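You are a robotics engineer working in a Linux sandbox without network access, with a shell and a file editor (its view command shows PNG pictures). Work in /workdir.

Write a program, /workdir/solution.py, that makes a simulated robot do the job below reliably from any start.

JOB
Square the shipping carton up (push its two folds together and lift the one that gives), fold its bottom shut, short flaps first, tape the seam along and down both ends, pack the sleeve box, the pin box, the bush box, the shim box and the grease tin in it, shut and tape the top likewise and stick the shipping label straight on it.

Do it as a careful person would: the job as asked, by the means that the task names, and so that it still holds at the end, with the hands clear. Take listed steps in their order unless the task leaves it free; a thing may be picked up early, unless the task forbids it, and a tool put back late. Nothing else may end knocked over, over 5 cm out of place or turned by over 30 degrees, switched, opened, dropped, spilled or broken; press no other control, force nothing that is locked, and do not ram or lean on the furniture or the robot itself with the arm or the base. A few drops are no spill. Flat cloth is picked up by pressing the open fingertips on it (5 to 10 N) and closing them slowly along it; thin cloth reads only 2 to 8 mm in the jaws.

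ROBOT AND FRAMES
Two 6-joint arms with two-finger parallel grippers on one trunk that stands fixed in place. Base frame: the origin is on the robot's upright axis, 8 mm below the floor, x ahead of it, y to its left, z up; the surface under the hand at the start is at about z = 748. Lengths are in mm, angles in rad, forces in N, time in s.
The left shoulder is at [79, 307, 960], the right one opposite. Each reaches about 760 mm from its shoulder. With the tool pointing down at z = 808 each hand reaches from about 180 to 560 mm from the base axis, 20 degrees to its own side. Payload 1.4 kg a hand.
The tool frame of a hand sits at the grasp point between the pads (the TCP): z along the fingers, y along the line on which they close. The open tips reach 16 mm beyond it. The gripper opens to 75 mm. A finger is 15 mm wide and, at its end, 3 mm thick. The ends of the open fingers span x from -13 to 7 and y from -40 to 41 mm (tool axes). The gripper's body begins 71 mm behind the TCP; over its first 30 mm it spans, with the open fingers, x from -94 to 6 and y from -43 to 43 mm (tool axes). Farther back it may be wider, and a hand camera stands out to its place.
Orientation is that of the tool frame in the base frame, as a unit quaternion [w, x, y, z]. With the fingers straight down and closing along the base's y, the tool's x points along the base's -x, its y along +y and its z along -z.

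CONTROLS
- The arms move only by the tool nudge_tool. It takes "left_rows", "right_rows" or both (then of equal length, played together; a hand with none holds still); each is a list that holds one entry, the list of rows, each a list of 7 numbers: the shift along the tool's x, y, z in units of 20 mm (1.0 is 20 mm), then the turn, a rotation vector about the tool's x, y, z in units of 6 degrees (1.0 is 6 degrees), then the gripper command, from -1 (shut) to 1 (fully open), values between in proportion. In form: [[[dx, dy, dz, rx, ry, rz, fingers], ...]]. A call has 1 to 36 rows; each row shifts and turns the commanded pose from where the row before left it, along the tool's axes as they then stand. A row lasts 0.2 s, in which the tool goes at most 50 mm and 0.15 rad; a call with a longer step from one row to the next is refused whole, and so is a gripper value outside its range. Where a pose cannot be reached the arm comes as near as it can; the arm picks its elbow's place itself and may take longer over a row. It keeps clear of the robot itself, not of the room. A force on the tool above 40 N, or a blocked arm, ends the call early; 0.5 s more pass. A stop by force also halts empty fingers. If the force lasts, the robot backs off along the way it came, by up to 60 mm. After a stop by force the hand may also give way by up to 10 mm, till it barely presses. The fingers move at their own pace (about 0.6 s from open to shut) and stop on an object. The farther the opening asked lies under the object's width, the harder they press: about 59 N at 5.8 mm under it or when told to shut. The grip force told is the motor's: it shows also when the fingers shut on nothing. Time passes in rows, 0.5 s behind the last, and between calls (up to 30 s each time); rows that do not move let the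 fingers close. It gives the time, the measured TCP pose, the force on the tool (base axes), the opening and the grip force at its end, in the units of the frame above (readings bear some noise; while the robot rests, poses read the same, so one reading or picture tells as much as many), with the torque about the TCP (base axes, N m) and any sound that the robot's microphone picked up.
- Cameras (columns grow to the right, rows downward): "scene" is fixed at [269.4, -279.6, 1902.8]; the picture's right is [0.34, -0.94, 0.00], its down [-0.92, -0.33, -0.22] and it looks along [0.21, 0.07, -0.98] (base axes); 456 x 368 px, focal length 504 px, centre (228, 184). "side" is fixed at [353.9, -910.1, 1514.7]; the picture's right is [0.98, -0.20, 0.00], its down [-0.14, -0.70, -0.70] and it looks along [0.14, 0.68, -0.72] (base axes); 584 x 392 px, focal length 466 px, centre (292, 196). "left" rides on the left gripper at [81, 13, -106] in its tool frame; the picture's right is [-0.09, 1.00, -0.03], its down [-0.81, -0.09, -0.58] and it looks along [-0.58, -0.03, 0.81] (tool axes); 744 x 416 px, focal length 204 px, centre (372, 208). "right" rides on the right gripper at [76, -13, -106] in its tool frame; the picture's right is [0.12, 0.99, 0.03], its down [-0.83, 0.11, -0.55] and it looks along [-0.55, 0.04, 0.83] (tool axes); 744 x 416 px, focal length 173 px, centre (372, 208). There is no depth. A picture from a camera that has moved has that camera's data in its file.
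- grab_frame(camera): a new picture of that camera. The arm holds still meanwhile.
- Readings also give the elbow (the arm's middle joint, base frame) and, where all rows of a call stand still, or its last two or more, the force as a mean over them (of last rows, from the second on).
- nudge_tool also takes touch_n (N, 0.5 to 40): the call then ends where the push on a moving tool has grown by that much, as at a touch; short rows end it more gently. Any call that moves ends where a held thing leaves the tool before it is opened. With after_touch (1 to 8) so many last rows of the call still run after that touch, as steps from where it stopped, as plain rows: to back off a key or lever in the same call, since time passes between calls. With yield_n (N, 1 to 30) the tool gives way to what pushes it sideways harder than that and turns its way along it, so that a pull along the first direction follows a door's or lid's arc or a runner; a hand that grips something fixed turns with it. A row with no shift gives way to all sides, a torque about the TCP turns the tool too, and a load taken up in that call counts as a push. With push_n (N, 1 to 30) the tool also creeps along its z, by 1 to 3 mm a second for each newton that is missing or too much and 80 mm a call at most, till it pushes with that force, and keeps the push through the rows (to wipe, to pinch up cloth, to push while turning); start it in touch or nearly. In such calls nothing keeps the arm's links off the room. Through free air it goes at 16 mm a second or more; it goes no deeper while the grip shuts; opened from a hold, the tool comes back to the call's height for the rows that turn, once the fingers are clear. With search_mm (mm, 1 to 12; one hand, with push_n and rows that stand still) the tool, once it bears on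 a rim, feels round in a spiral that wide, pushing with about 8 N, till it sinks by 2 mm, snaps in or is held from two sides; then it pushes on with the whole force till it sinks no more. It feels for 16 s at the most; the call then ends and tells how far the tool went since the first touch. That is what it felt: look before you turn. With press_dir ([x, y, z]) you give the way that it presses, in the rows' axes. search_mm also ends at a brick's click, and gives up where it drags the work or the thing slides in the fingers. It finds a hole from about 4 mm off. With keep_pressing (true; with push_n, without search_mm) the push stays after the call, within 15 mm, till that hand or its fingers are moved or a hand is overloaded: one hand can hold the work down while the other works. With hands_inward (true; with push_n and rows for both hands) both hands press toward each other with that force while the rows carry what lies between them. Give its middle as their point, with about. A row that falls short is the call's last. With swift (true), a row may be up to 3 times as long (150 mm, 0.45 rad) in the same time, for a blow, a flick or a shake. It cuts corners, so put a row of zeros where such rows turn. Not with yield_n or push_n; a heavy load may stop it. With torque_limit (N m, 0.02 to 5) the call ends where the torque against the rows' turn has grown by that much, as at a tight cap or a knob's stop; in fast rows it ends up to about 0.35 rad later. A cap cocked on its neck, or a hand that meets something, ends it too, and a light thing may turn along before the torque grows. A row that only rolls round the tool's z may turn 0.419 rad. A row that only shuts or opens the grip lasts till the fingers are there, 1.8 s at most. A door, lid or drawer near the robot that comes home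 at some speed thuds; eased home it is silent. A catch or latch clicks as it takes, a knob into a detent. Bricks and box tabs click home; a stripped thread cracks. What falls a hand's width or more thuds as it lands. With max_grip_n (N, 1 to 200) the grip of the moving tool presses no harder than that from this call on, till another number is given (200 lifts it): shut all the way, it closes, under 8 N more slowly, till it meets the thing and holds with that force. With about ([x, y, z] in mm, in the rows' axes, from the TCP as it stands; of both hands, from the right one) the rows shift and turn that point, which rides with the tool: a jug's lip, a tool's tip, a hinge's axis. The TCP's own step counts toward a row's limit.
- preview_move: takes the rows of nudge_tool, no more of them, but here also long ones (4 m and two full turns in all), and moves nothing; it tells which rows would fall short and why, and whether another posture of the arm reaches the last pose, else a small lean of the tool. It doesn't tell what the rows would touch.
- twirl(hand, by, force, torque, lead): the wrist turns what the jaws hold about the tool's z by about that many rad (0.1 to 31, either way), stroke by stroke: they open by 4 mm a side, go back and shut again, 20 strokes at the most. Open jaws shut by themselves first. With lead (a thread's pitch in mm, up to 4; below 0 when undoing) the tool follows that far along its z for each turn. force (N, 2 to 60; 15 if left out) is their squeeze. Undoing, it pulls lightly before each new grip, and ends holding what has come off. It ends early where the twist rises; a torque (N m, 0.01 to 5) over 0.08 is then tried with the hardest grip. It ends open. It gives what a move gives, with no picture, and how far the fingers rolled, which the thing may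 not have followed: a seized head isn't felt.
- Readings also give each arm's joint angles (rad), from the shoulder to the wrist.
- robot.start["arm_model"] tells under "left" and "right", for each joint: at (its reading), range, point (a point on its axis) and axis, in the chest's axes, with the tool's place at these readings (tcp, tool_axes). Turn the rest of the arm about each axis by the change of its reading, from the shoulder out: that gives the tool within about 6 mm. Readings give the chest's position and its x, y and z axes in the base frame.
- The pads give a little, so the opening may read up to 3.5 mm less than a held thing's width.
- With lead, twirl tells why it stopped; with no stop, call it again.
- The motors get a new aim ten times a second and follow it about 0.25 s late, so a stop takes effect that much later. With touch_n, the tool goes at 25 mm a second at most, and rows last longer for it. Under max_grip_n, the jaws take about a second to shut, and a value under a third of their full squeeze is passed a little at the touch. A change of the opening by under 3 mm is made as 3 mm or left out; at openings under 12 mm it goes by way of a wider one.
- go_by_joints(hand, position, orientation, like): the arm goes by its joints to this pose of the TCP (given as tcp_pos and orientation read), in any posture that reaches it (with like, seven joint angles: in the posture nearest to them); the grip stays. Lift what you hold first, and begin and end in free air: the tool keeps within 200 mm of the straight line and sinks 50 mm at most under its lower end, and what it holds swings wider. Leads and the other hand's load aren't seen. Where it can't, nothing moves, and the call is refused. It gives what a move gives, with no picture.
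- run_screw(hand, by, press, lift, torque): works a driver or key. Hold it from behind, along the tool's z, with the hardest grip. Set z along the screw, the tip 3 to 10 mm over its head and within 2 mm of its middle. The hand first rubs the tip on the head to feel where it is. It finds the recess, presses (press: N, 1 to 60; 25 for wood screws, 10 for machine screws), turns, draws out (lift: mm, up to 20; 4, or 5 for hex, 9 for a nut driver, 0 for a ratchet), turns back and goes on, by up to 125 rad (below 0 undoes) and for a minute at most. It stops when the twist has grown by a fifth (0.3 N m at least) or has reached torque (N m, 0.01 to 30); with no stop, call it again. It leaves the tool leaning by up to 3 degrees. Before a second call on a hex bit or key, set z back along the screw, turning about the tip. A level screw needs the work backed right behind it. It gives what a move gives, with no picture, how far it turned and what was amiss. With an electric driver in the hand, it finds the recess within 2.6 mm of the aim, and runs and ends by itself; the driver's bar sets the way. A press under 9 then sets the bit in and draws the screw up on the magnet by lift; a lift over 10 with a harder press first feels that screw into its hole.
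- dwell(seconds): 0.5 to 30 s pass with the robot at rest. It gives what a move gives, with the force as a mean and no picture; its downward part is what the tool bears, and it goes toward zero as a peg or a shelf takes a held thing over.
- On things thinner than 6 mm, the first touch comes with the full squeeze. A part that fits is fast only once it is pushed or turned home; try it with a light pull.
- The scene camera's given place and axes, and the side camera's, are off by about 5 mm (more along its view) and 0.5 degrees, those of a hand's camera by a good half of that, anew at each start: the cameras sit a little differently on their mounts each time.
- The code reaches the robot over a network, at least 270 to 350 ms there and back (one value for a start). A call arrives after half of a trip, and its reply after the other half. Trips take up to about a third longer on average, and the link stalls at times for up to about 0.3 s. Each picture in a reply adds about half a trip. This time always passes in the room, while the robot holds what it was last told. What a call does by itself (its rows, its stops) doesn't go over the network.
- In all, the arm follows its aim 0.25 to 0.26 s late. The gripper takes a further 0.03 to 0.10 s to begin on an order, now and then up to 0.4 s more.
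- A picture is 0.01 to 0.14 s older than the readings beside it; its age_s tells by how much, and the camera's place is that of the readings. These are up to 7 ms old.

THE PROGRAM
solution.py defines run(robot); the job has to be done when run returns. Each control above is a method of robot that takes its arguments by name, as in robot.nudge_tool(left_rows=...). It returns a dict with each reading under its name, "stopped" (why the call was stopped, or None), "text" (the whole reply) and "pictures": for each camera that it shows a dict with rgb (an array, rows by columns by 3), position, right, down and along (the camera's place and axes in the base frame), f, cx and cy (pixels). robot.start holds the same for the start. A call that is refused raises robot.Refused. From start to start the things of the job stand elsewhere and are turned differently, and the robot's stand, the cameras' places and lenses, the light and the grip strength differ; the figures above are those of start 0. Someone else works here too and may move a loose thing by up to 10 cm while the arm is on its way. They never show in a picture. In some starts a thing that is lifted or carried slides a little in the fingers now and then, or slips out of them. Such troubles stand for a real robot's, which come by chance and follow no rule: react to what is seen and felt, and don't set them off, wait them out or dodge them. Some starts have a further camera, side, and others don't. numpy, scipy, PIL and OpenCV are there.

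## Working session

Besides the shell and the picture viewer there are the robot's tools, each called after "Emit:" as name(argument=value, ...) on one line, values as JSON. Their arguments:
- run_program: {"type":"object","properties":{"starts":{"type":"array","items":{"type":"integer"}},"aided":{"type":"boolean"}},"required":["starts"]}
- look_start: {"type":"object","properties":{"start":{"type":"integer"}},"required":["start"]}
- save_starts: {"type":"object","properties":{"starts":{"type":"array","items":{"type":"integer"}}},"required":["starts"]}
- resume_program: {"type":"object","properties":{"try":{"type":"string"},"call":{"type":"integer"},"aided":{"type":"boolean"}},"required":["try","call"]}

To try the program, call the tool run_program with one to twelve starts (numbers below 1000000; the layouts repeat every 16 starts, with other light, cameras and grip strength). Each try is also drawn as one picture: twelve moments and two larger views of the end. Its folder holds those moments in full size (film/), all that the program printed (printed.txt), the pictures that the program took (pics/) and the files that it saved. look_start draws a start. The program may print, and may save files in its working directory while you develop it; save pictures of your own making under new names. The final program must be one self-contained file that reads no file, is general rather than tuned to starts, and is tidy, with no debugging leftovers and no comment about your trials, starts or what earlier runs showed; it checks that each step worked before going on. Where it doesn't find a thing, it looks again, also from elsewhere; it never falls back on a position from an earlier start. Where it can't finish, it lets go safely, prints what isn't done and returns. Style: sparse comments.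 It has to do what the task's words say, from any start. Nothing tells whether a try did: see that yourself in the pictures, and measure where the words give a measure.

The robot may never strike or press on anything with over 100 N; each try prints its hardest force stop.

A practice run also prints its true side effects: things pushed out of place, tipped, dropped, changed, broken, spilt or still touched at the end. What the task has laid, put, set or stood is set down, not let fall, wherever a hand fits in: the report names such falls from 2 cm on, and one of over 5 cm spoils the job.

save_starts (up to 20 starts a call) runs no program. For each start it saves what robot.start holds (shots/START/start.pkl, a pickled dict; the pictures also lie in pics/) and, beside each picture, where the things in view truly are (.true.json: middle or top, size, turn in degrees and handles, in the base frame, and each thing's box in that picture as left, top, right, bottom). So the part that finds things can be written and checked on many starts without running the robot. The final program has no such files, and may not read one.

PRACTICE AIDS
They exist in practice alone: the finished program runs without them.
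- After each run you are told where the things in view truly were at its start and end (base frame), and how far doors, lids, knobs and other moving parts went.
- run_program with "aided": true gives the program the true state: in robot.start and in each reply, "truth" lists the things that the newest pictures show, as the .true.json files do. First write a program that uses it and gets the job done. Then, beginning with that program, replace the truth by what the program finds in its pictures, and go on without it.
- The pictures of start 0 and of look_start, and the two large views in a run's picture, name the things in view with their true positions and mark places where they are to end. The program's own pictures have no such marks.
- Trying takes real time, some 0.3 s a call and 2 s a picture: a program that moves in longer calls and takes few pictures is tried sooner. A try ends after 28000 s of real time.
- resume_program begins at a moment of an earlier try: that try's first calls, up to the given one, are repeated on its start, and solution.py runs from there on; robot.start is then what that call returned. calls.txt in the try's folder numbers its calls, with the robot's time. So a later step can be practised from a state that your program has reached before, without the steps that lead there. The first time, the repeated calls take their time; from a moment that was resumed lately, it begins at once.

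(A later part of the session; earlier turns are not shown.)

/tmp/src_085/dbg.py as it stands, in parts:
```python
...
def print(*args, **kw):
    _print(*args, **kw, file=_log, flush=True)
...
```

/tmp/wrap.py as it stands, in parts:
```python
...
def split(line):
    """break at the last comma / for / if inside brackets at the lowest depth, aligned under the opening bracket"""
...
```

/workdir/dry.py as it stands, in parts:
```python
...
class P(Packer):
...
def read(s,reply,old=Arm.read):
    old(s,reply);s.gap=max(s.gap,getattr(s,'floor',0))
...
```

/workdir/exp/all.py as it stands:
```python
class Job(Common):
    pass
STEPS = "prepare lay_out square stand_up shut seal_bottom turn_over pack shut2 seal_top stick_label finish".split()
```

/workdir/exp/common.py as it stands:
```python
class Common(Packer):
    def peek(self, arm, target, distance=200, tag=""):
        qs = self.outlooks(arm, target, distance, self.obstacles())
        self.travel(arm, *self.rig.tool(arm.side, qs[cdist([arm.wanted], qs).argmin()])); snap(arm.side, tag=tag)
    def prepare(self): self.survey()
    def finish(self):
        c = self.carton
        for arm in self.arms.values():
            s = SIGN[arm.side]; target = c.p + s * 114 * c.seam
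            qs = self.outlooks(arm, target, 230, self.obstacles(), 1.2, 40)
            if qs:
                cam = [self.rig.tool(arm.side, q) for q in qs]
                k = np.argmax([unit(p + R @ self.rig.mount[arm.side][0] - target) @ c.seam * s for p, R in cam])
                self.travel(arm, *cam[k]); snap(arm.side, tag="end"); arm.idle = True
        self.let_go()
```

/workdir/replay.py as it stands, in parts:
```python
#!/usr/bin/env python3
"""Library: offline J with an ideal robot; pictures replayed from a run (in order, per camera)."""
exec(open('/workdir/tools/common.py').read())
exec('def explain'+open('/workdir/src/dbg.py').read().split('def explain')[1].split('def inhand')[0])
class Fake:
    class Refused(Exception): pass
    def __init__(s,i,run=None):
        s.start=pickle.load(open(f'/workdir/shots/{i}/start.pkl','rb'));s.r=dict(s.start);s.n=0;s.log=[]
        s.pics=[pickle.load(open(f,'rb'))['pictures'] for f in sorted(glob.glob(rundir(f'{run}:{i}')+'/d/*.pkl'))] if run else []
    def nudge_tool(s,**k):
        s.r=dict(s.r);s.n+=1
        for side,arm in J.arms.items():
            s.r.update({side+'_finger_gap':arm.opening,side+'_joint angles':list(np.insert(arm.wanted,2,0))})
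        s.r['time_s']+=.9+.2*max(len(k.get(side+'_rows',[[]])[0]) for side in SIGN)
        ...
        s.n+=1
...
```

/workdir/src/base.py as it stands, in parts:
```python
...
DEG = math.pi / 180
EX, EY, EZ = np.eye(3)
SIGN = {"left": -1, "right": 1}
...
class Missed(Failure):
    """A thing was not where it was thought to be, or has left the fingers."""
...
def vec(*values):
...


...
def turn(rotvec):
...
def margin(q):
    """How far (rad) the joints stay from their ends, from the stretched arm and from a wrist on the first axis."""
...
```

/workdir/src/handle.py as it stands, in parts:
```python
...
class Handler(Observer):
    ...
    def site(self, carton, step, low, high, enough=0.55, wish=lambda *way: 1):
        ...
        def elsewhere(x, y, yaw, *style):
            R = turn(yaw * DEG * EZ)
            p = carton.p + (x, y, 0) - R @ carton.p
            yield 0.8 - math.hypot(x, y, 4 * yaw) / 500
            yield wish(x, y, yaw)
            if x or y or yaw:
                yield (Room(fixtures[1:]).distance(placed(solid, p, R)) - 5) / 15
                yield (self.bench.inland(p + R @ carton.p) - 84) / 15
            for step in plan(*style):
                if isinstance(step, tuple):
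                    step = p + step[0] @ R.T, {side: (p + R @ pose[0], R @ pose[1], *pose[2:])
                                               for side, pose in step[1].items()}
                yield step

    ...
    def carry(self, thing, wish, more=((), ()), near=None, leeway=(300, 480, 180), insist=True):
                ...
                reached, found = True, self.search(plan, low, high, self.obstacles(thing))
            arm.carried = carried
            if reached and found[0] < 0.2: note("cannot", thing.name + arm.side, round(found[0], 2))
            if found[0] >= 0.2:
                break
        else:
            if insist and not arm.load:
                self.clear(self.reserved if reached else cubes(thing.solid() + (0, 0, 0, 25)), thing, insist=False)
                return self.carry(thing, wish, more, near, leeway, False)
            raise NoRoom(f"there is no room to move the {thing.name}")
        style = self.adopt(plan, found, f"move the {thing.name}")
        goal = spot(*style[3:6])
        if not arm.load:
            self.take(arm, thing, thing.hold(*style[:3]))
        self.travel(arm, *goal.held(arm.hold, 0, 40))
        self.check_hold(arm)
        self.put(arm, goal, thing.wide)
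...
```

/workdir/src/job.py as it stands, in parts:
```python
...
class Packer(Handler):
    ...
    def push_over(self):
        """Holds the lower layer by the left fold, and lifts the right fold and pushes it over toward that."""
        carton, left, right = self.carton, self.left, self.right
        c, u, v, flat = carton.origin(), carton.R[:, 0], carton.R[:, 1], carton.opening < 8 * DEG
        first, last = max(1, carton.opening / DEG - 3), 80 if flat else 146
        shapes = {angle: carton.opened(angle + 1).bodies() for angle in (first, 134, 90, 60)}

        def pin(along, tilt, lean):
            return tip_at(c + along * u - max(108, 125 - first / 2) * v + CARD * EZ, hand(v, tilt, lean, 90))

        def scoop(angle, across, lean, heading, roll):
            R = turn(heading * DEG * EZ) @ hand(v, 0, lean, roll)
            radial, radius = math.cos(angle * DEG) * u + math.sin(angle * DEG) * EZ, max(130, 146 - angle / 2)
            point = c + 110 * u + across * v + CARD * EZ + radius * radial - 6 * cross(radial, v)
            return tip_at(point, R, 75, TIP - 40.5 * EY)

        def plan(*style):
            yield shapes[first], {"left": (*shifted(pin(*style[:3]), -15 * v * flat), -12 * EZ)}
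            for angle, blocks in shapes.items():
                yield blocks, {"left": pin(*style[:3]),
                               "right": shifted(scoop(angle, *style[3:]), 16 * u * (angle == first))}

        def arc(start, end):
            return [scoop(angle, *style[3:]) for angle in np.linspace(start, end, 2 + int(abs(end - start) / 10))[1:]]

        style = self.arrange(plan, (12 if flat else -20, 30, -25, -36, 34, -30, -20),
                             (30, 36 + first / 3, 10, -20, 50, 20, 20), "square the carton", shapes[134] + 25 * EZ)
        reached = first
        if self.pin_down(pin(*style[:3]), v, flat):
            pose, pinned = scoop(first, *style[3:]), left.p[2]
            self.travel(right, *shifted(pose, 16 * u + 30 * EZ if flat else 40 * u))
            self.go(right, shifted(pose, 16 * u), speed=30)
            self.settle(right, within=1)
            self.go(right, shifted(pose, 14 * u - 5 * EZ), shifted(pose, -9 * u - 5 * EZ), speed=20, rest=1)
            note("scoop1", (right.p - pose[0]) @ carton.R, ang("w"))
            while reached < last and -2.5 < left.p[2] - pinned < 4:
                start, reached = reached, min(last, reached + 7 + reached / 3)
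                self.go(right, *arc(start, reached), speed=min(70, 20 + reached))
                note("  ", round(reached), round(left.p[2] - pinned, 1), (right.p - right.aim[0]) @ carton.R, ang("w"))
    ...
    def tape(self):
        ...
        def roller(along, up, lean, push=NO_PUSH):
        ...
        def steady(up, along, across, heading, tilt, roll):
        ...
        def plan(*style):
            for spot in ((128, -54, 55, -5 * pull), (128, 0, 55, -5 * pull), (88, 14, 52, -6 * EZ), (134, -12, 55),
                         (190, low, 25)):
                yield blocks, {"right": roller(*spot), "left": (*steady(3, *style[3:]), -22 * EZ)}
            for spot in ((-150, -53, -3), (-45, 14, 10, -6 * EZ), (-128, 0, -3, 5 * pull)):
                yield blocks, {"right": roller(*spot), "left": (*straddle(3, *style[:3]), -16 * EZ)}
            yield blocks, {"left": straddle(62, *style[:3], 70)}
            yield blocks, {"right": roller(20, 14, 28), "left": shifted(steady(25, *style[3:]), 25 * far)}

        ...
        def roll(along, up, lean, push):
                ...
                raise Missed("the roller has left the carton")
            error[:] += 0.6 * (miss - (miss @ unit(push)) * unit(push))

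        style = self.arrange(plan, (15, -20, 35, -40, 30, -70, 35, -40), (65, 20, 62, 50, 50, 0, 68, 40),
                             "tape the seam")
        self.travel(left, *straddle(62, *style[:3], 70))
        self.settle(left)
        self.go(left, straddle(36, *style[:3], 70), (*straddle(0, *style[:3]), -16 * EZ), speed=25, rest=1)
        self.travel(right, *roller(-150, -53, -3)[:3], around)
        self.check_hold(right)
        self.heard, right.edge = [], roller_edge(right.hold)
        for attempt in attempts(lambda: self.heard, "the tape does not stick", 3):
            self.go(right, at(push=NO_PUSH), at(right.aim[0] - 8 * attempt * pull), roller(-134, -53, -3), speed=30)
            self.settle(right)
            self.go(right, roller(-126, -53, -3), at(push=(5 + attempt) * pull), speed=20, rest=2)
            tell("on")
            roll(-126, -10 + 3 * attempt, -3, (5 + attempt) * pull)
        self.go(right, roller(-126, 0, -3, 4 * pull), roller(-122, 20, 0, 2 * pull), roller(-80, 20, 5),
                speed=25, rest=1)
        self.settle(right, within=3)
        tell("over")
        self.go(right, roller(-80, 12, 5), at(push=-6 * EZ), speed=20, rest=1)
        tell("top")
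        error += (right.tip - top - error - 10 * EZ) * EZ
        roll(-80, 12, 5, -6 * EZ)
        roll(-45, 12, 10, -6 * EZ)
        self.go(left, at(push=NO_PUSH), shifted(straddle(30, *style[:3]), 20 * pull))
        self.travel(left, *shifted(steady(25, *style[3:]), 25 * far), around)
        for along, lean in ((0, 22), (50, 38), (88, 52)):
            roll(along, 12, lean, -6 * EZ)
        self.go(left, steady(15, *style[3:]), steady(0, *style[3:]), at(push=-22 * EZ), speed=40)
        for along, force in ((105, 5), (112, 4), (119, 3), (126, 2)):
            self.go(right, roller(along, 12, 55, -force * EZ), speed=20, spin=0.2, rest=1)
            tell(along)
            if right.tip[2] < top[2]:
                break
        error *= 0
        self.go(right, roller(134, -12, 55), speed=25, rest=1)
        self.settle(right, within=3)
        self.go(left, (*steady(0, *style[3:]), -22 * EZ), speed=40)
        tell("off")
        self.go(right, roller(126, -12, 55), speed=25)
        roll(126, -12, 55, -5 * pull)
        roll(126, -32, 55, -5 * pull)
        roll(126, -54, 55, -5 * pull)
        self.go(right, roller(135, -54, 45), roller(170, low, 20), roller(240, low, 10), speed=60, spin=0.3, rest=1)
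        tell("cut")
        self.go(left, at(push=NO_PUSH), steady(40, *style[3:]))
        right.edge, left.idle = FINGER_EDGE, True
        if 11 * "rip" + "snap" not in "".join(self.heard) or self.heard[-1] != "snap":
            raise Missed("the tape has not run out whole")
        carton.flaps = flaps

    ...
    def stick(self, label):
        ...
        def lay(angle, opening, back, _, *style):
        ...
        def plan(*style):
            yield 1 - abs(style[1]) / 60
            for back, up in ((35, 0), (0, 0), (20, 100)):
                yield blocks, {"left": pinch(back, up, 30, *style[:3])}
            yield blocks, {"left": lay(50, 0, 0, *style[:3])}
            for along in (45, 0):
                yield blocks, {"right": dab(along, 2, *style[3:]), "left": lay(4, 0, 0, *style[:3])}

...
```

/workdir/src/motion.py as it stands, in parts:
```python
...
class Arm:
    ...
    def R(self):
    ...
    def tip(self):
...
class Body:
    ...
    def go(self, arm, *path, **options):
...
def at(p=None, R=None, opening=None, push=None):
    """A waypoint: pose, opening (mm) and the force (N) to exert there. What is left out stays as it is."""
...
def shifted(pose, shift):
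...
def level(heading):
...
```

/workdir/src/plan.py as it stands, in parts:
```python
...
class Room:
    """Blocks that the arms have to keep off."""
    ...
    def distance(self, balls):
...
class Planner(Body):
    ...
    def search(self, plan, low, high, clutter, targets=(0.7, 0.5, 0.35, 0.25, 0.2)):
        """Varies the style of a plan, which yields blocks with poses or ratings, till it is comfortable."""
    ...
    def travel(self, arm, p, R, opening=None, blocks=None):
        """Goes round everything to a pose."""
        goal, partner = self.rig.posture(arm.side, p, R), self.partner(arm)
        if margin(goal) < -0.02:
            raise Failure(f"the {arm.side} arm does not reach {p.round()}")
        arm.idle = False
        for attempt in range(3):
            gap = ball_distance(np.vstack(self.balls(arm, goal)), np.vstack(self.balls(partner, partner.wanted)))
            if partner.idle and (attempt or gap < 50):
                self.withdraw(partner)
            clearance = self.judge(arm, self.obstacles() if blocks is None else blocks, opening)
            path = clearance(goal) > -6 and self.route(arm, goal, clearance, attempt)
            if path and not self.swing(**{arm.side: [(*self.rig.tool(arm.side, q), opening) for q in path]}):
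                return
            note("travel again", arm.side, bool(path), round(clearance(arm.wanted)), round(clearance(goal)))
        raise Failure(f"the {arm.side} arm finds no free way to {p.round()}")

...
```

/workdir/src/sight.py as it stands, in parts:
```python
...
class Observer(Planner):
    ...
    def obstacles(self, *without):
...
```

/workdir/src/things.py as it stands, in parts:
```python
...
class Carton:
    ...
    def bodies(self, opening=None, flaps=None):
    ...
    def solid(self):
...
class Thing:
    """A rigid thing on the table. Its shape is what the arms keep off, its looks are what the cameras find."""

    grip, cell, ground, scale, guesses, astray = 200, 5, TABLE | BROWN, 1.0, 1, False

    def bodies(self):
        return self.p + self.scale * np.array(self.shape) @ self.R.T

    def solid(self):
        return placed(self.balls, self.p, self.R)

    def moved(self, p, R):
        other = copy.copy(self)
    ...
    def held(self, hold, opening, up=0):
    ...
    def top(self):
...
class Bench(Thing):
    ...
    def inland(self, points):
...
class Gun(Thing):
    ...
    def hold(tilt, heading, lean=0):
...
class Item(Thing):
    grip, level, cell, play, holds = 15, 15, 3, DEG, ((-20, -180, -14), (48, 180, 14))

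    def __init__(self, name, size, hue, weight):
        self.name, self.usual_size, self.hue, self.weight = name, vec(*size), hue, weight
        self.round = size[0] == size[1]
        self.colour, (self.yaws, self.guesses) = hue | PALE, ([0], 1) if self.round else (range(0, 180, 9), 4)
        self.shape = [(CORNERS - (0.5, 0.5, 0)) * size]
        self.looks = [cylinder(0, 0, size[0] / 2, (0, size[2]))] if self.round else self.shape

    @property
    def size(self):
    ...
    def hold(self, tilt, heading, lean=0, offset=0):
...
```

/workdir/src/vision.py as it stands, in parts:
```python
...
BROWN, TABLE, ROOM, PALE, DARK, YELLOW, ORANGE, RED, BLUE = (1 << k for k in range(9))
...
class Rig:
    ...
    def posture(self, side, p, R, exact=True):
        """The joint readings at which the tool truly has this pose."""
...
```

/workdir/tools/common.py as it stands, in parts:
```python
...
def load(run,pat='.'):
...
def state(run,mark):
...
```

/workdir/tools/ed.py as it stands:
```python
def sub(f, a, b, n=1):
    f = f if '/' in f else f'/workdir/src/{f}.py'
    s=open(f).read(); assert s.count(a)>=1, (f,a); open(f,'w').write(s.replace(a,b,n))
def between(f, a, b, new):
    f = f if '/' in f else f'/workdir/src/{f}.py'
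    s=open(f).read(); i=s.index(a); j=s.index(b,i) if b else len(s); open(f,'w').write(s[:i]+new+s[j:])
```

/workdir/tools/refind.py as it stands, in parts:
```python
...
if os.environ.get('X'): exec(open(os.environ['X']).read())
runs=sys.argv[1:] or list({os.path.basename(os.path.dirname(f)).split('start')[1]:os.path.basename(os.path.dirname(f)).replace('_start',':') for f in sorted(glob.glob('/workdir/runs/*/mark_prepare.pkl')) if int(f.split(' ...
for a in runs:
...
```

View /workdir/v/m.png

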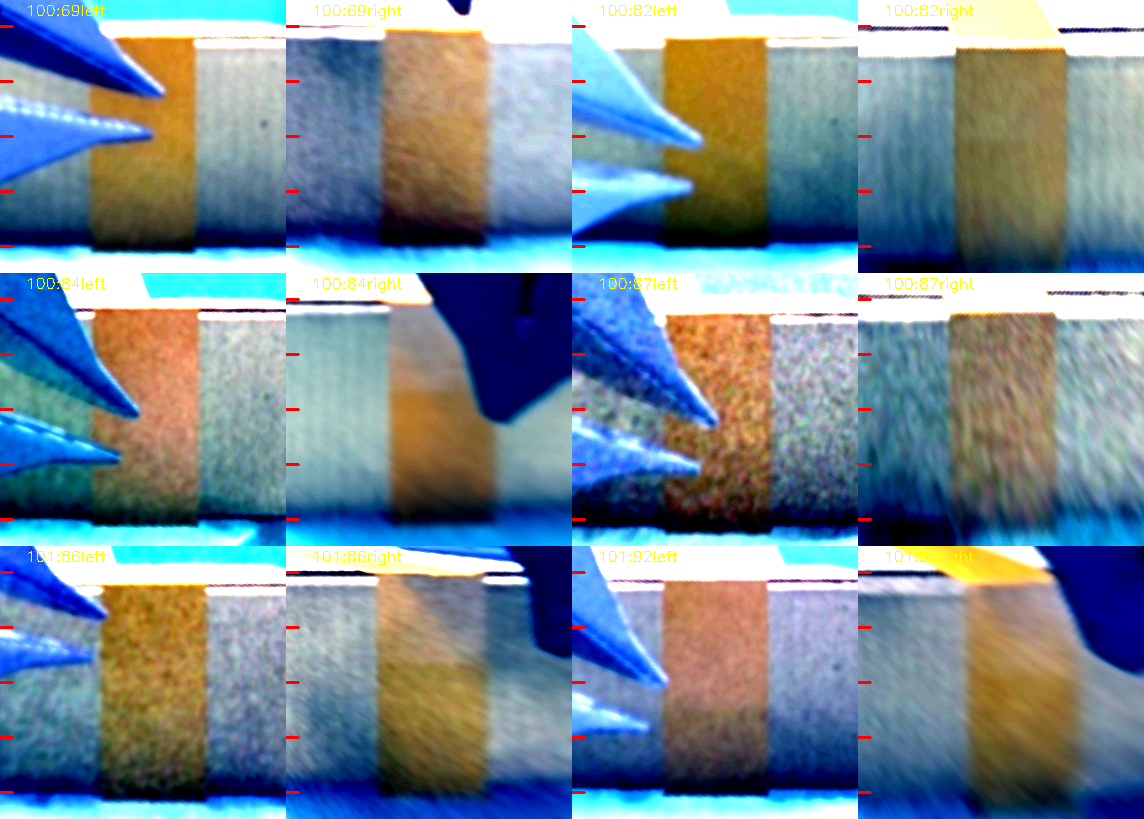

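```bash
cd /workdir && cat > /tmp/e.py <<'E'
exec(open('/workdir/tools/ed.py').read())
sub('job','((128, -54, 55, -5 * pull), (128, 0, 55, -5 * pull), (88, 14, 52, -6 * EZ), (134, -12, 55),',
 '((128, low - 6, 55, -5 * pull), (128, 0, 55, -5 * pull), (88, 14, 52, -6 * EZ), (134, -20, 55),')
sub('job','for spot in ((-150, -53, -3),','for spot in ((-150, low, -3),')
sub('job','roller(-150, -53, -3)[:3]','roller(-150, low, -3)[:3]')
sub('job','roller(-134, -53, -3)','roller(-134, low, -3)')
sub('job','roller(-126, -53, -3)','roller(-126, low, -3)')
sub('job','roll(126, -54, 55, -5 * pull)','roll(126, low - 6, 55, -5 * pull)')
sub('job','roller(135, -54, 45)','roller(135, low - 6, 45)')
sub('job','''        error *= 0
        self.go(right, roller(134, -12, 55), speed=25, rest=1)''','''        under_edge = min(-1, right_top - 12) - 17
        error *= 0
        self.go(right, roller(134, under_edge, 55), speed=25, rest=1)''')
sub('job','''        under_edge = min(-1, right_top - 12) - 17
''','')
sub('job','''        self.go(left, steady(15, *style[3:]), steady(0, *style[3:]), at(push=-22 * EZ), speed=40)
''','''        under_edge = min(-18, right.tip[2] - top[2] - 29)
        self.go(left, steady(15, *style[3:]), steady(0, *style[3:]), at(push=-22 * EZ), speed=40)
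''')
sub('job','''        self.go(right, roller(126, -12, 55), speed=25)
        roll(126, -12, 55, -5 * pull)
        roll(126, -32, 55, -5 * pull)
        roll(126, low - 6, 55, -5 * pull)
''','''        self.go(right, roller(126, under_edge, 55), speed=25)
        for up in (under_edge, -34, low - 6):
            roll(126, up, 55, -5 * pull)
''')
sub('job','''                yield blocks, {"left": pin(*style[:3]),
                               "right": shifted(scoop(angle, *style[3:]), 16 * u * (angle == first))}
''','''                yield blocks, {"left": pin(*style[:3]),
                               "right": shifted(scoop(angle, *style[3:]), 16 * u * (angle == first))}
            yield shapes[first], {"right": shifted(scoop(first, *style[3:]), run_up)}
''')
sub('job','''for angle in (first, 134, 90, 60)}
''','''for angle in (first, 134, 90, 60)}
        run_up = 16 * u + 30 * EZ if flat else 40 * u
''')
sub('job','shifted(pose, 16 * u + 30 * EZ if flat else 40 * u)','shifted(pose, run_up)')
sub('job','''            yield blocks, {"left": lay(50, 0, 0, *style[:3])}
''','''            yield blocks, {"left": shifted(lay(50, 0, 0, *style[:3]), 45 * EZ)}
''')
E
python3 /tmp/e.py; export OMP_NUM_THREADS=1; (for s in 101:83 98:51 101:92 100:80; do timeout 200 ./dry.py $s:seal_top -v | grep -E '^stick|FAIL' | sed "s/^/$s /" | cut -c1-190; done) & (timeout 200 ./dry.py 101:90:fail --from=square --to=stand_up -v | cut -c1-190; timeout 200 ./dry.py 101:90:lay_out --to=stand_up -v | cut -c1-190); wait; grep -E '^(site|square|slide|flat)' runs/101_start90/log.txt | cut -c1-200
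```

```text
101:83 stick the label on [ 67.3 -31.2  -0.3   0.   23.2 -29.5] 0.23 0.23 1l J6 | 0.28 3l J6 | 0.31 2l ball[88, 14, -120]@[427, -147, 872]
98:51 stick the label on [ 67.4 -30.3  -0.8  12.8   1.8 -10.5] 0.2 0.20 1l J6 | 0.22 2l ball[88, 14, -120]@[430, -152, 872] | 0.25 3l J6
101:92 stick the label on [70.1 -8.2 -0.5  6.6 10.4 77.4] 0.86 
100:80 stick the label on [ 74.2 -21.1  -0.5  19.6  19.4 -37.9] 0.65 
square the carton [  8.9  44.4 -25.  -36.   34.  -30.  -20. ] -0.97 -0.97 5r J3 | 0.42 1r J4 | 0.49 0l J3
101:90:fail squ-9 FAIL square: there is no room to square the carton 0c 0s cpu11
slide the carton [15. 10.  0.] 1.0 
move the tape gun [ 29.2 -58.5  -7.4  -4.8 -64.3 -39.6] 0.61 
square the carton [ 25.8  35.8 -12.8 -35.   34.  -11.7  -9.8] 0.75 
square the carton [ 26.4  43.5 -14.3 -23.   35.9 -25.2  -6.1] 0.9 
stand the carton up [  5.6 -22.7] 0.91 
101:90:lay_out site[-7.1 40.3 -6.7]0.7 sli TA squ squ sta 64c 178s cpu13
flat [ 462.2 -215.6  -78.5] 0.94 747.0
square the carton [ 12.   34.6 -25.  -20.   34.  -29.5 -19.6] 0.51 0.52 2 arms | 0.57 1r J3 | 0.62 1l J3
square the carton [ -2.8  43.5 -25.  -36.   34.  -30.  -20. ] 0.42 0.42 1r J4 | 0.80 4r ball[4, -41, -3]@[473, -411, 875] | 0.80 4r J4
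```

```bash
cd /workdir && cat > /tmp/e.py <<'E'
exec(open('/workdir/tools/ed.py').read())
sub('job','if flat else 40 * u','if flat else 32 * u')
sub('job','''            yield shapes[first], {"right": shifted(scoop(first, *style[3:]), run_up)}
''','''            yield shapes[first], {"right": shifted(scoop(first, *style[3:]), run_up)}
            if flat:
                yield (), {"right": shifted(scoop(25, *style[3:]), 32 * u + 12 * v)}
''')
sub('handle','''                    step = p + step[0] @ R.T, {side: (p + R @ pose[0], R @ pose[1], *pose[2:])
                                               for side, pose in step[1].items()}
''','''                    poses = {side: (p + R @ pose[0], R @ pose[1], *pose[2:]) for side, pose in step[1].items()}
                    step = p + np.reshape(step[0], (-1, 8, 3)) @ R.T, poses
''')
sub('plan','if margin(goal) < -0.02:','if margin(goal) < -0.1:')
E
python3 /tmp/e.py; timeout 575 ./dryall > /tmp/dryall.txt; ./ds; sed -E 's/ sta.*(sti[-0-9]*).*/ ... \1/' /tmp/dryall.txt | cut -c1-150
```

```text
0:1262s 1:1160s 2:1073s 3:1195s 4:1277s 5:1183s 6:1164s 7:1120s 8:1202s 9:1159s 10:1224s 11:1191s 12:1220s 13:1222s 14:1145s 15:1210s 
0 GR SL PI TA SL squ squ ... sti
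1 BU site[76.  11.9 -2.1]0.65 sli TA squ squ ... sti
2 PI3 squ squ ... sti
3 GR SL site[ 4.7 13.8 -1.2]0.77 sli squ squ ... sti3
4 SH GR SL squ squ ... sti
5 site[94.   4.4  1.3]0.61 sli squ squ5 ... sti
6 squ6 squ ... sti
7 site[42.8  5.2 -2.7]0.71 sli TA squ squ ... sti
8 SL2 BU squ squ ... sti
9 GR SL site[-37.7  56.4 -14.6]0.62 sli squ squ ... sti
10 GR BU site[-2.3 50.  -6.5]0.69 sli TA squ squ ... sti
11 GR SL PI site[-22.2  56.9 -13.8]0.64 sli squ6 squ ... sti
12 SL BU GR TA GR squ squ ... sti
13 PI BU site[108.9   1.3 -22.4]0.52 sli squ7 squ ... sti
14 BU site[-65.9 -72.9  22.1]0.54 sli squ squ ... sti
15 GR SL squ squ ... sti
```

```bash
cd /workdir && cat tools/stubs.py; grep -n -A22 '^def scene' tools/db.py | cut -c1-220; ls runs/*/mark_prepare.pkl | wc -l
```

```text
3:def scene(L,cls=None):
4-    global J
5-    J=(cls or Packer)(Fake(L));d=DB[L%16];J.rig.state[-1]=d['table']
6-    J.carton=Carton(*copy.deepcopy(d['carton']));J.standing=[J.carton]
7-    for t in [J.bench,J.leaflet,J.label,J.gun]+J.items:
8-        t.p,t.R,t.scale=copy.deepcopy(d['things'][t.name]);J.standing.append(t)
9-    for a in J.arms.values():
10-        s=SIGN[a.side];a.wanted=a.command=a.joints=J.rig.posture(a.side,vec(270,-430*s,1000),turn(-0.45*s*EZ)@turn(2.9*EY));a.opening=0;a.idle=True
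11-    return J
12-def plot(J,title='',sc=.3,extra=()):
13-    im=np.full((int(1000*sc),int(1500*sc),3),255,np.uint8)
14-    f=lambda P:np.c_[(600-P[:,1])*sc,(1050-P[:,0])*sc].astype(np.int32)
15-    col={'table':(200,230,200),'leaflet':(180,180,180),'label':(60,60,60),'tape gun':(255,0,0),'shim box':(0,0,255),'grease tin':(200,0,60),'sleeve box':(230,200,0),'pin box':(255,130,0),'bush box':(130,130,200)}
16-    for t in sorted(J.standing,key=lambda t:t is not J.bench):
17-        for b in t.bodies(): cv2.fillConvexPoly(im,cv2.convexHull(f(b)),col.get(getattr(t,'name',0),(150,100,40)))
18-    for P,c in extra:
19-        for p in f(np.atleast_2d(P)): cv2.circle(im,tuple(p),2,c,-1)
20-    for y in (300,-300): cv2.circle(im,tuple(f(np.array([[60,y]]))[0]),5,(0,0,0),-1)
21-    cv2.putText(im,str(title),(5,20),0,.6,(0,0,0),1)
22-    return im
43
```

```bash
cd /workdir && cat > tools/fuzz.py <<'E'
# X=tools/fuzz.py ./dry.py N : layout N%16, disturbed with seed N
_scene=scene
def scene(L,cls):
    global RNG
    RNG=np.random.default_rng(L);J=_scene(L%16,cls)
    f=RNG.choice([f for f in sorted(glob.glob('/workdir/runs/*/mark_prepare.pkl')) if int(f.split('/')[3][:3])>=91])
    keep=J;other=state(f.split('/')[3].replace('_start',':'),'prepare')[2];globals()['J']=J=keep
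    J.rig.state[:-1]=other.rig.state[:-1]
    d=vec(*RNG.normal(0,7,2),0)
    for t in J.standing: t.p=t.p+d
    k=RNG.uniform(.93,1.07)
    for t in J.items: t.scale=RNG.uniform(.93,1.07) if t.round else k
    for a in J.arms.values():
        s=SIGN[a.side];a.wanted=a.command=a.joints=J.rig.posture(a.side,vec(270,-430*s,1000),turn(-0.45*s*EZ)@turn(2.9*EY))
    return J
def watch(s,*a,old=P.watch,**k):
    old(s,*a,**k);c=s.carton;who=traceback.extract_stack()[-2].name
    w={'drag':.5,'clasp':.5,'pack':.2,'seal':.3,'crease':.7}.get(who,1)
    c.p=c.p+w*vec(*RNG.normal(0,7,2),0);c.R=turn(w*RNG.normal(0,2.5)*DEG*EZ)@c.R
P.watch=watch
def displace(s,thing,centre,reach):
    room=Room(s.obstacles(thing,s.bench))
    for _ in range(50):
        t=thing.moved(vec(*centre[:2],s.rig.table)+RNG.uniform(.3,1)*reach*level(RNG.uniform(0,360)),turn(RNG.normal(0,.25)*EZ)@thing.R)
        if room.distance(t.solid())>8 and s.bench.inland(t.bodies()).min()>5:
            thing.p,thing.R=t.p,t.R;return True
def confirm(s,arm,thing,old=P.confirm):
    if thing is not s.label and RNG.random()<.1 and displace(s,thing,thing.p,100):
        out.append('!'+thing.name[:2]);raise Missed('moved')
P.confirm=confirm
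E
cat > fuzz <<'E'
#!/bin/bash
export OMP_NUM_THREADS=1 X=/workdir/tools/fuzz.py
seq $1 $2 | xargs -P2 -n1 /workdir/dry.py >> /tmp/fuzz.txt 2>&1
E
chmod +x fuzz; rm -f /tmp/fuzz.txt; ./fuzz 16 79; wc -l /tmp/fuzz.txt
```

```text
Still running in the background as job /tmp/bash_jobs.1000/d5d78cee480f (pid 21077).
```

```bash
cd /workdir; cat /tmp/bash_jobs.1000/d5d78cee480f/rc 2>/dev/null; wc -l < /tmp/fuzz.txt; grep -E 'FAIL|CRASH|REACH|AGAIN|Error' /tmp/fuzz.txt | cut -c1-330
```

```text
83
ValueError: could not broadcast input array from shape (40,) into shape (34,)
ValueError: could not broadcast input array from shape (40,) into shape (34,)
ValueError: could not broadcast input array from shape (40,) into shape (34,)
ValueError: could not broadcast input array from shape (40,) into shape (34,)
ValueError: could not broadcast input array from shape (40,) into shape (34,)
ValueError: could not broadcast input array from shape (40,) into shape (34,)
ValueError: could not broadcast input array from shape (40,) into shape (34,)
ValueError: could not broadcast input array from shape (40,) into shape (34,)
39 site[49.2 11.9 -2.7]0.7 sli TA squ squ sta fol5 fol mov TA tap TA mov mov sta pac2 pac2 PI !pi pac2 FAIL pack: there is no room to move the pin box 218c 608s cpu39
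ValueError: could not broadcast input array from shape (40,) into shape (34,)
ValueError: could not broadcast input array from shape (40,) into shape (34,)
ValueError: could not broadcast input array from shape (40,) into shape (34,)
ValueError: could not broadcast input array from shape (40,) into shape (34,)
50 PI3 squ squ sta fol4 fol mov tap TA mov mov sta pac2 pac3 PI !pi FAIL pack: there is no room to move the pin box 185c 519s cpu35
```

```bash
cd /workdir && sed -i 's/other.rig.state\[:-1\]/other.rig.state[:34]/' tools/fuzz.py; grep -c cpu /tmp/fuzz.txt; grep -E 'FAIL|CRASH|REACH|AGAIN' /tmp/fuzz.txt | cut -c1-330; python3 -c "
import cv2,numpy as np
cv2.imwrite('/workdir/v/m.png',np.hstack([cv2.imread(f'/tmp/dry/{k}_end.png') for k in (39,50)]))"
```

```text
44
39 site[49.2 11.9 -2.7]0.7 sli TA squ squ sta fol5 fol mov TA tap TA mov mov sta pac2 pac2 PI !pi pac2 FAIL pack: there is no room to move the pin box 218c 608s cpu39
50 PI3 squ squ sta fol4 fol mov tap TA mov mov sta pac2 pac3 PI !pi FAIL pack: there is no room to move the pin box 185c 519s cpu35
64 GR !gr GR !gr GR !gr GR !gr GR !gr FAIL lay_out: moved 32c 98s cpu2
```

View /workdir/v/m.png

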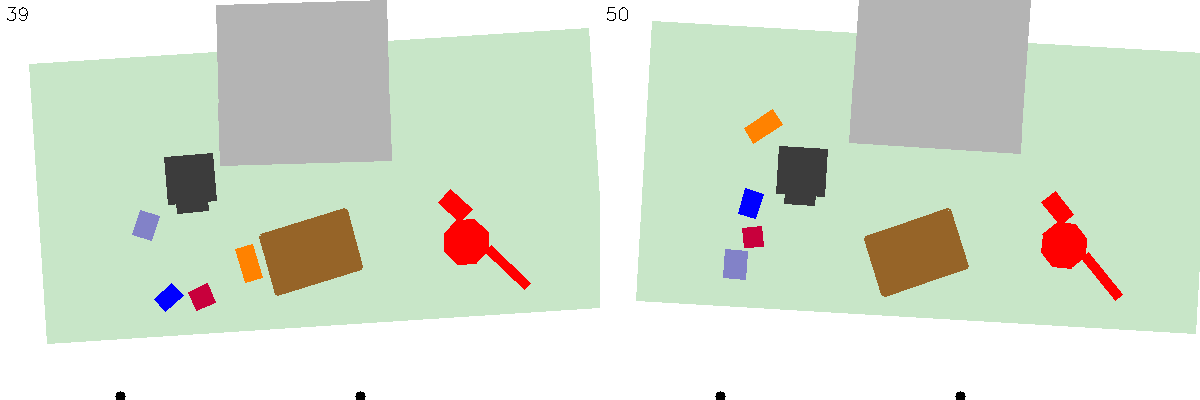

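```bash
cd /workdir; grep -c cpu /tmp/fuzz.txt; grep -E 'FAIL|CRASH|REACH|AGAIN' /tmp/fuzz.txt | cut -c1-330 | tail -n +4; grep cpu /tmp/fuzz.txt | tr ' ' '\n' | grep -E '^[a-zA-Z]{2,3}-?[0-2]$' | sort | uniq -c | sort -k2 | awk '{printf "%s×%s ",$2,$1}'; echo; cat > /tmp/x.py <<'E'
exec(open('/workdir/tools/fuzz.py').read())
def carry(s,thing,*a,old=P.carry,**k):
    try: return old(s,thing,*a,**k)
    except NoRoom:
        for arm in s.arms.values():
          for lo,hi in (thing.holds,((-30,-180,-25),(62,180,25))):
            for wide in (thing.wide,thing.width+10):
              def pick(*g):
                for up in (50,0): yield thing.bodies()[1:],{arm.side:thing.held(thing.hold(*g),wide,up)}
              f=s.search(pick,lo,hi,s.obstacles(thing));print(L,arm.side,hi,round(wide),round(f[0],2),vec(*f[1:]),thing.p)
        raise SystemExit
P.carry=carry
E
export OMP_NUM_THREADS=1 X=/tmp/x.py; (./dry.py 39 > /tmp/a.txt & ./dry.py 50 > /tmp/b.txt; wait); cat /tmp/a.txt /tmp/b.txt
```

```text
44
SL2×2 TA2×3 cpu2×1 fol2×5 pac1×5 pac2×57 sta2×2 sti2×1 tak2×1 
39 left (48, 180, 14) 66 -0.26 [-20. 180. -14.] [391.5 -21.7 730. ]
39 left (48, 180, 14) 54 0.39 [-20. 180. -14.] [391.5 -21.7 730. ]
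39 left (62, 180, 25) 66 1.0 [  8.6 158.6 -24.1] [391.5 -21.7 730. ]
39 left (62, 180, 25) 54 1.0 [ 15.6 123.8 -24.8] [391.5 -21.7 730. ]
39 right (48, 180, 14) 66 -0.3 [ -7.7   1.4 -14. ] [391.5 -21.7 730. ]
39 right (48, 180, 14) 54 0.35 [ -3.9 174.5 -14. ] [391.5 -21.7 730. ]
39 right (62, 180, 25) 66 1.0 [ 15.3  13.8 -25. ] [391.5 -21.7 730. ]
39 right (62, 180, 25) 54 1.0 [ 15.3  13.8 -22.1] [391.5 -21.7 730. ]
50 left (48, 180, 14) 66 -1.1 [ 48. 180.  14.] [733.9 191.9 736. ]
50 left (48, 180, 14) 54 -1.1 [ 48. 180.  14.] [733.9 191.9 736. ]
50 left (62, 180, 25) 66 0.24 [ 51.6 118.8  15.2] [733.9 191.9 736. ]
50 left (62, 180, 25) 54 0.38 [50.3 25.9 16.4] [733.9 191.9 736. ]
50 right (48, 180, 14) 66 -23.63 [  43.7 -180.   -14. ] [733.9 191.9 736. ]
50 right (48, 180, 14) 54 -23.63 [  43.7 -180.   -14. ] [733.9 191.9 736. ]
50 right (62, 180, 25) 66 -17.46 [ 62.  -50.7 -25. ] [733.9 191.9 736. ]
50 right (62, 180, 25) 54 -17.46 [ 62.  -50.7 -25. ] [733.9 191.9 736. ]
```

```bash
cd /workdir && cat > /tmp/mv.py <<'E'
import pickle,glob,numpy as np
for d in sorted(glob.glob('/workdir/runs/*')):
    if int(d.split('/')[-1][:3])<89: continue
    try: h=open(d+'/trace.pkl','rb')
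    except: continue
    r=pickle.load(h)
    print(len(r),[type(x) for x in r], str(r[2])[:300] if len(r)>2 else '');break
E
python3 /tmp/mv.py; cat tools/tr.py | cut -c1-220
```

```text
3 [<class 'int'>, <class 'dict'>, <class 'dict'>] {'shipping carton': {'name': 'shipping carton', 'centre': [473.0, -289.0, 747.0], 'size': [220.0, 96.0, 4.0], 'yaw': -96.0, 'tilt': 0, 'foot_top_z': [745.0, 749.0]}, 'sleeve box': {'name': 'sleeve box', 'centre': [374.0, -108.0, 758.0], 'size': [80.0, 48.0, 26.0], 'yaw': 51.0, 'tilt': 0, 'foot_top_z
#!/usr/bin/env python3
"""tr.py RUN:START FROM TO [names...] : per call tool lag, push, gap and truths"""
exec(open('/workdir/tools/common.py').read())
r,st=sys.argv[1].split(':');d=f'/workdir/runs/{int(r):03d}_start{st}'
J=state(sys.argv[1],sorted(glob.glob(d+'/mark_*'),key=os.path.getmtime)[-1].split('mark_')[1][:-4])[2]
f=open(d+'/trace.pkl','rb');I=lambda v:str(np.round(v).astype(int).tolist()).replace(' ','')
while True:
    try: n,arms,tr=pickle.load(f)
    except EOFError: break
    if not int(sys.argv[2])<=n<=int(sys.argv[3]): continue
    o=[]
    for s,(q,w,push,gap) in arms.items():
        if '-'+s[0] in sys.argv: continue
        p=J.rig.tool(s,q)[0];o.append(f"{s[0]}{I(p)} lag{I(p-J.rig.tool(s,w)[0])}"+(f" F{I(push)}" if push.any() else '')+f" g{gap:.1f}")
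    for nm in sys.argv[4:]:
        t=[v for k,v in tr.items() if k.endswith(nm)]
        if t: t=t[0];o.append(f"{nm}:{I(t.get('centre',t.get('top')))} {t.get('now',t.get('yaw')):.0f}/{t.get('tilt','')}")
    print(n,*o)
```

```bash
cd /workdir && cat > /tmp/e.py <<'E'
exec(open('/workdir/tools/ed.py').read())
sub('handle','''                return self.carry(thing, wish, more, near, leeway, False)''','''                thing.holds = thing.awkward_holds or thing.holds
                return self.carry(thing, wish, more, near, leeway, False)''')
sub('things','''    grip, cell, ground, scale, guesses, astray = 200, 5, TABLE | BROWN, 1.0, 1, False
''','''    grip, cell, ground, scale, guesses, astray, awkward_holds = 200, 5, TABLE | BROWN, 1.0, 1, False, None
''')
sub('things','''((-20, -180, -14), (48, 180, 14))
''','''((-20, -180, -14), (48, 180, 14))
    awkward_holds = (-25, -180, -22), (58, 180, 22)
''')
E
python3 /tmp/e.py; export OMP_NUM_THREADS=1 X=tools/fuzz.py; (./dry.py 39 & ./dry.py 50; wait) | cut -c1-250; unset X; ./build.py exp/all.py
```

```text
50 PI3 squ squ sta fol4 fol mov tap TA mov mov sta pac2 pac3 PI !pi PI2 pac6 GR pac6 BU pac4 SH fol fol hol3 mov6 tap TA sti 400c 1092s cpu61
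39 site[49.2 11.9 -2.7]0.7 sli TA squ squ sta fol5 fol mov TA tap TA mov mov sta pac2 pac2 PI !pi pac2 PI2 pac6 pac5 BU pac4 fol fol hol3 mov6 tap cannottape gunright-2.85 TA TA sti 421c 1174s cpu72
```

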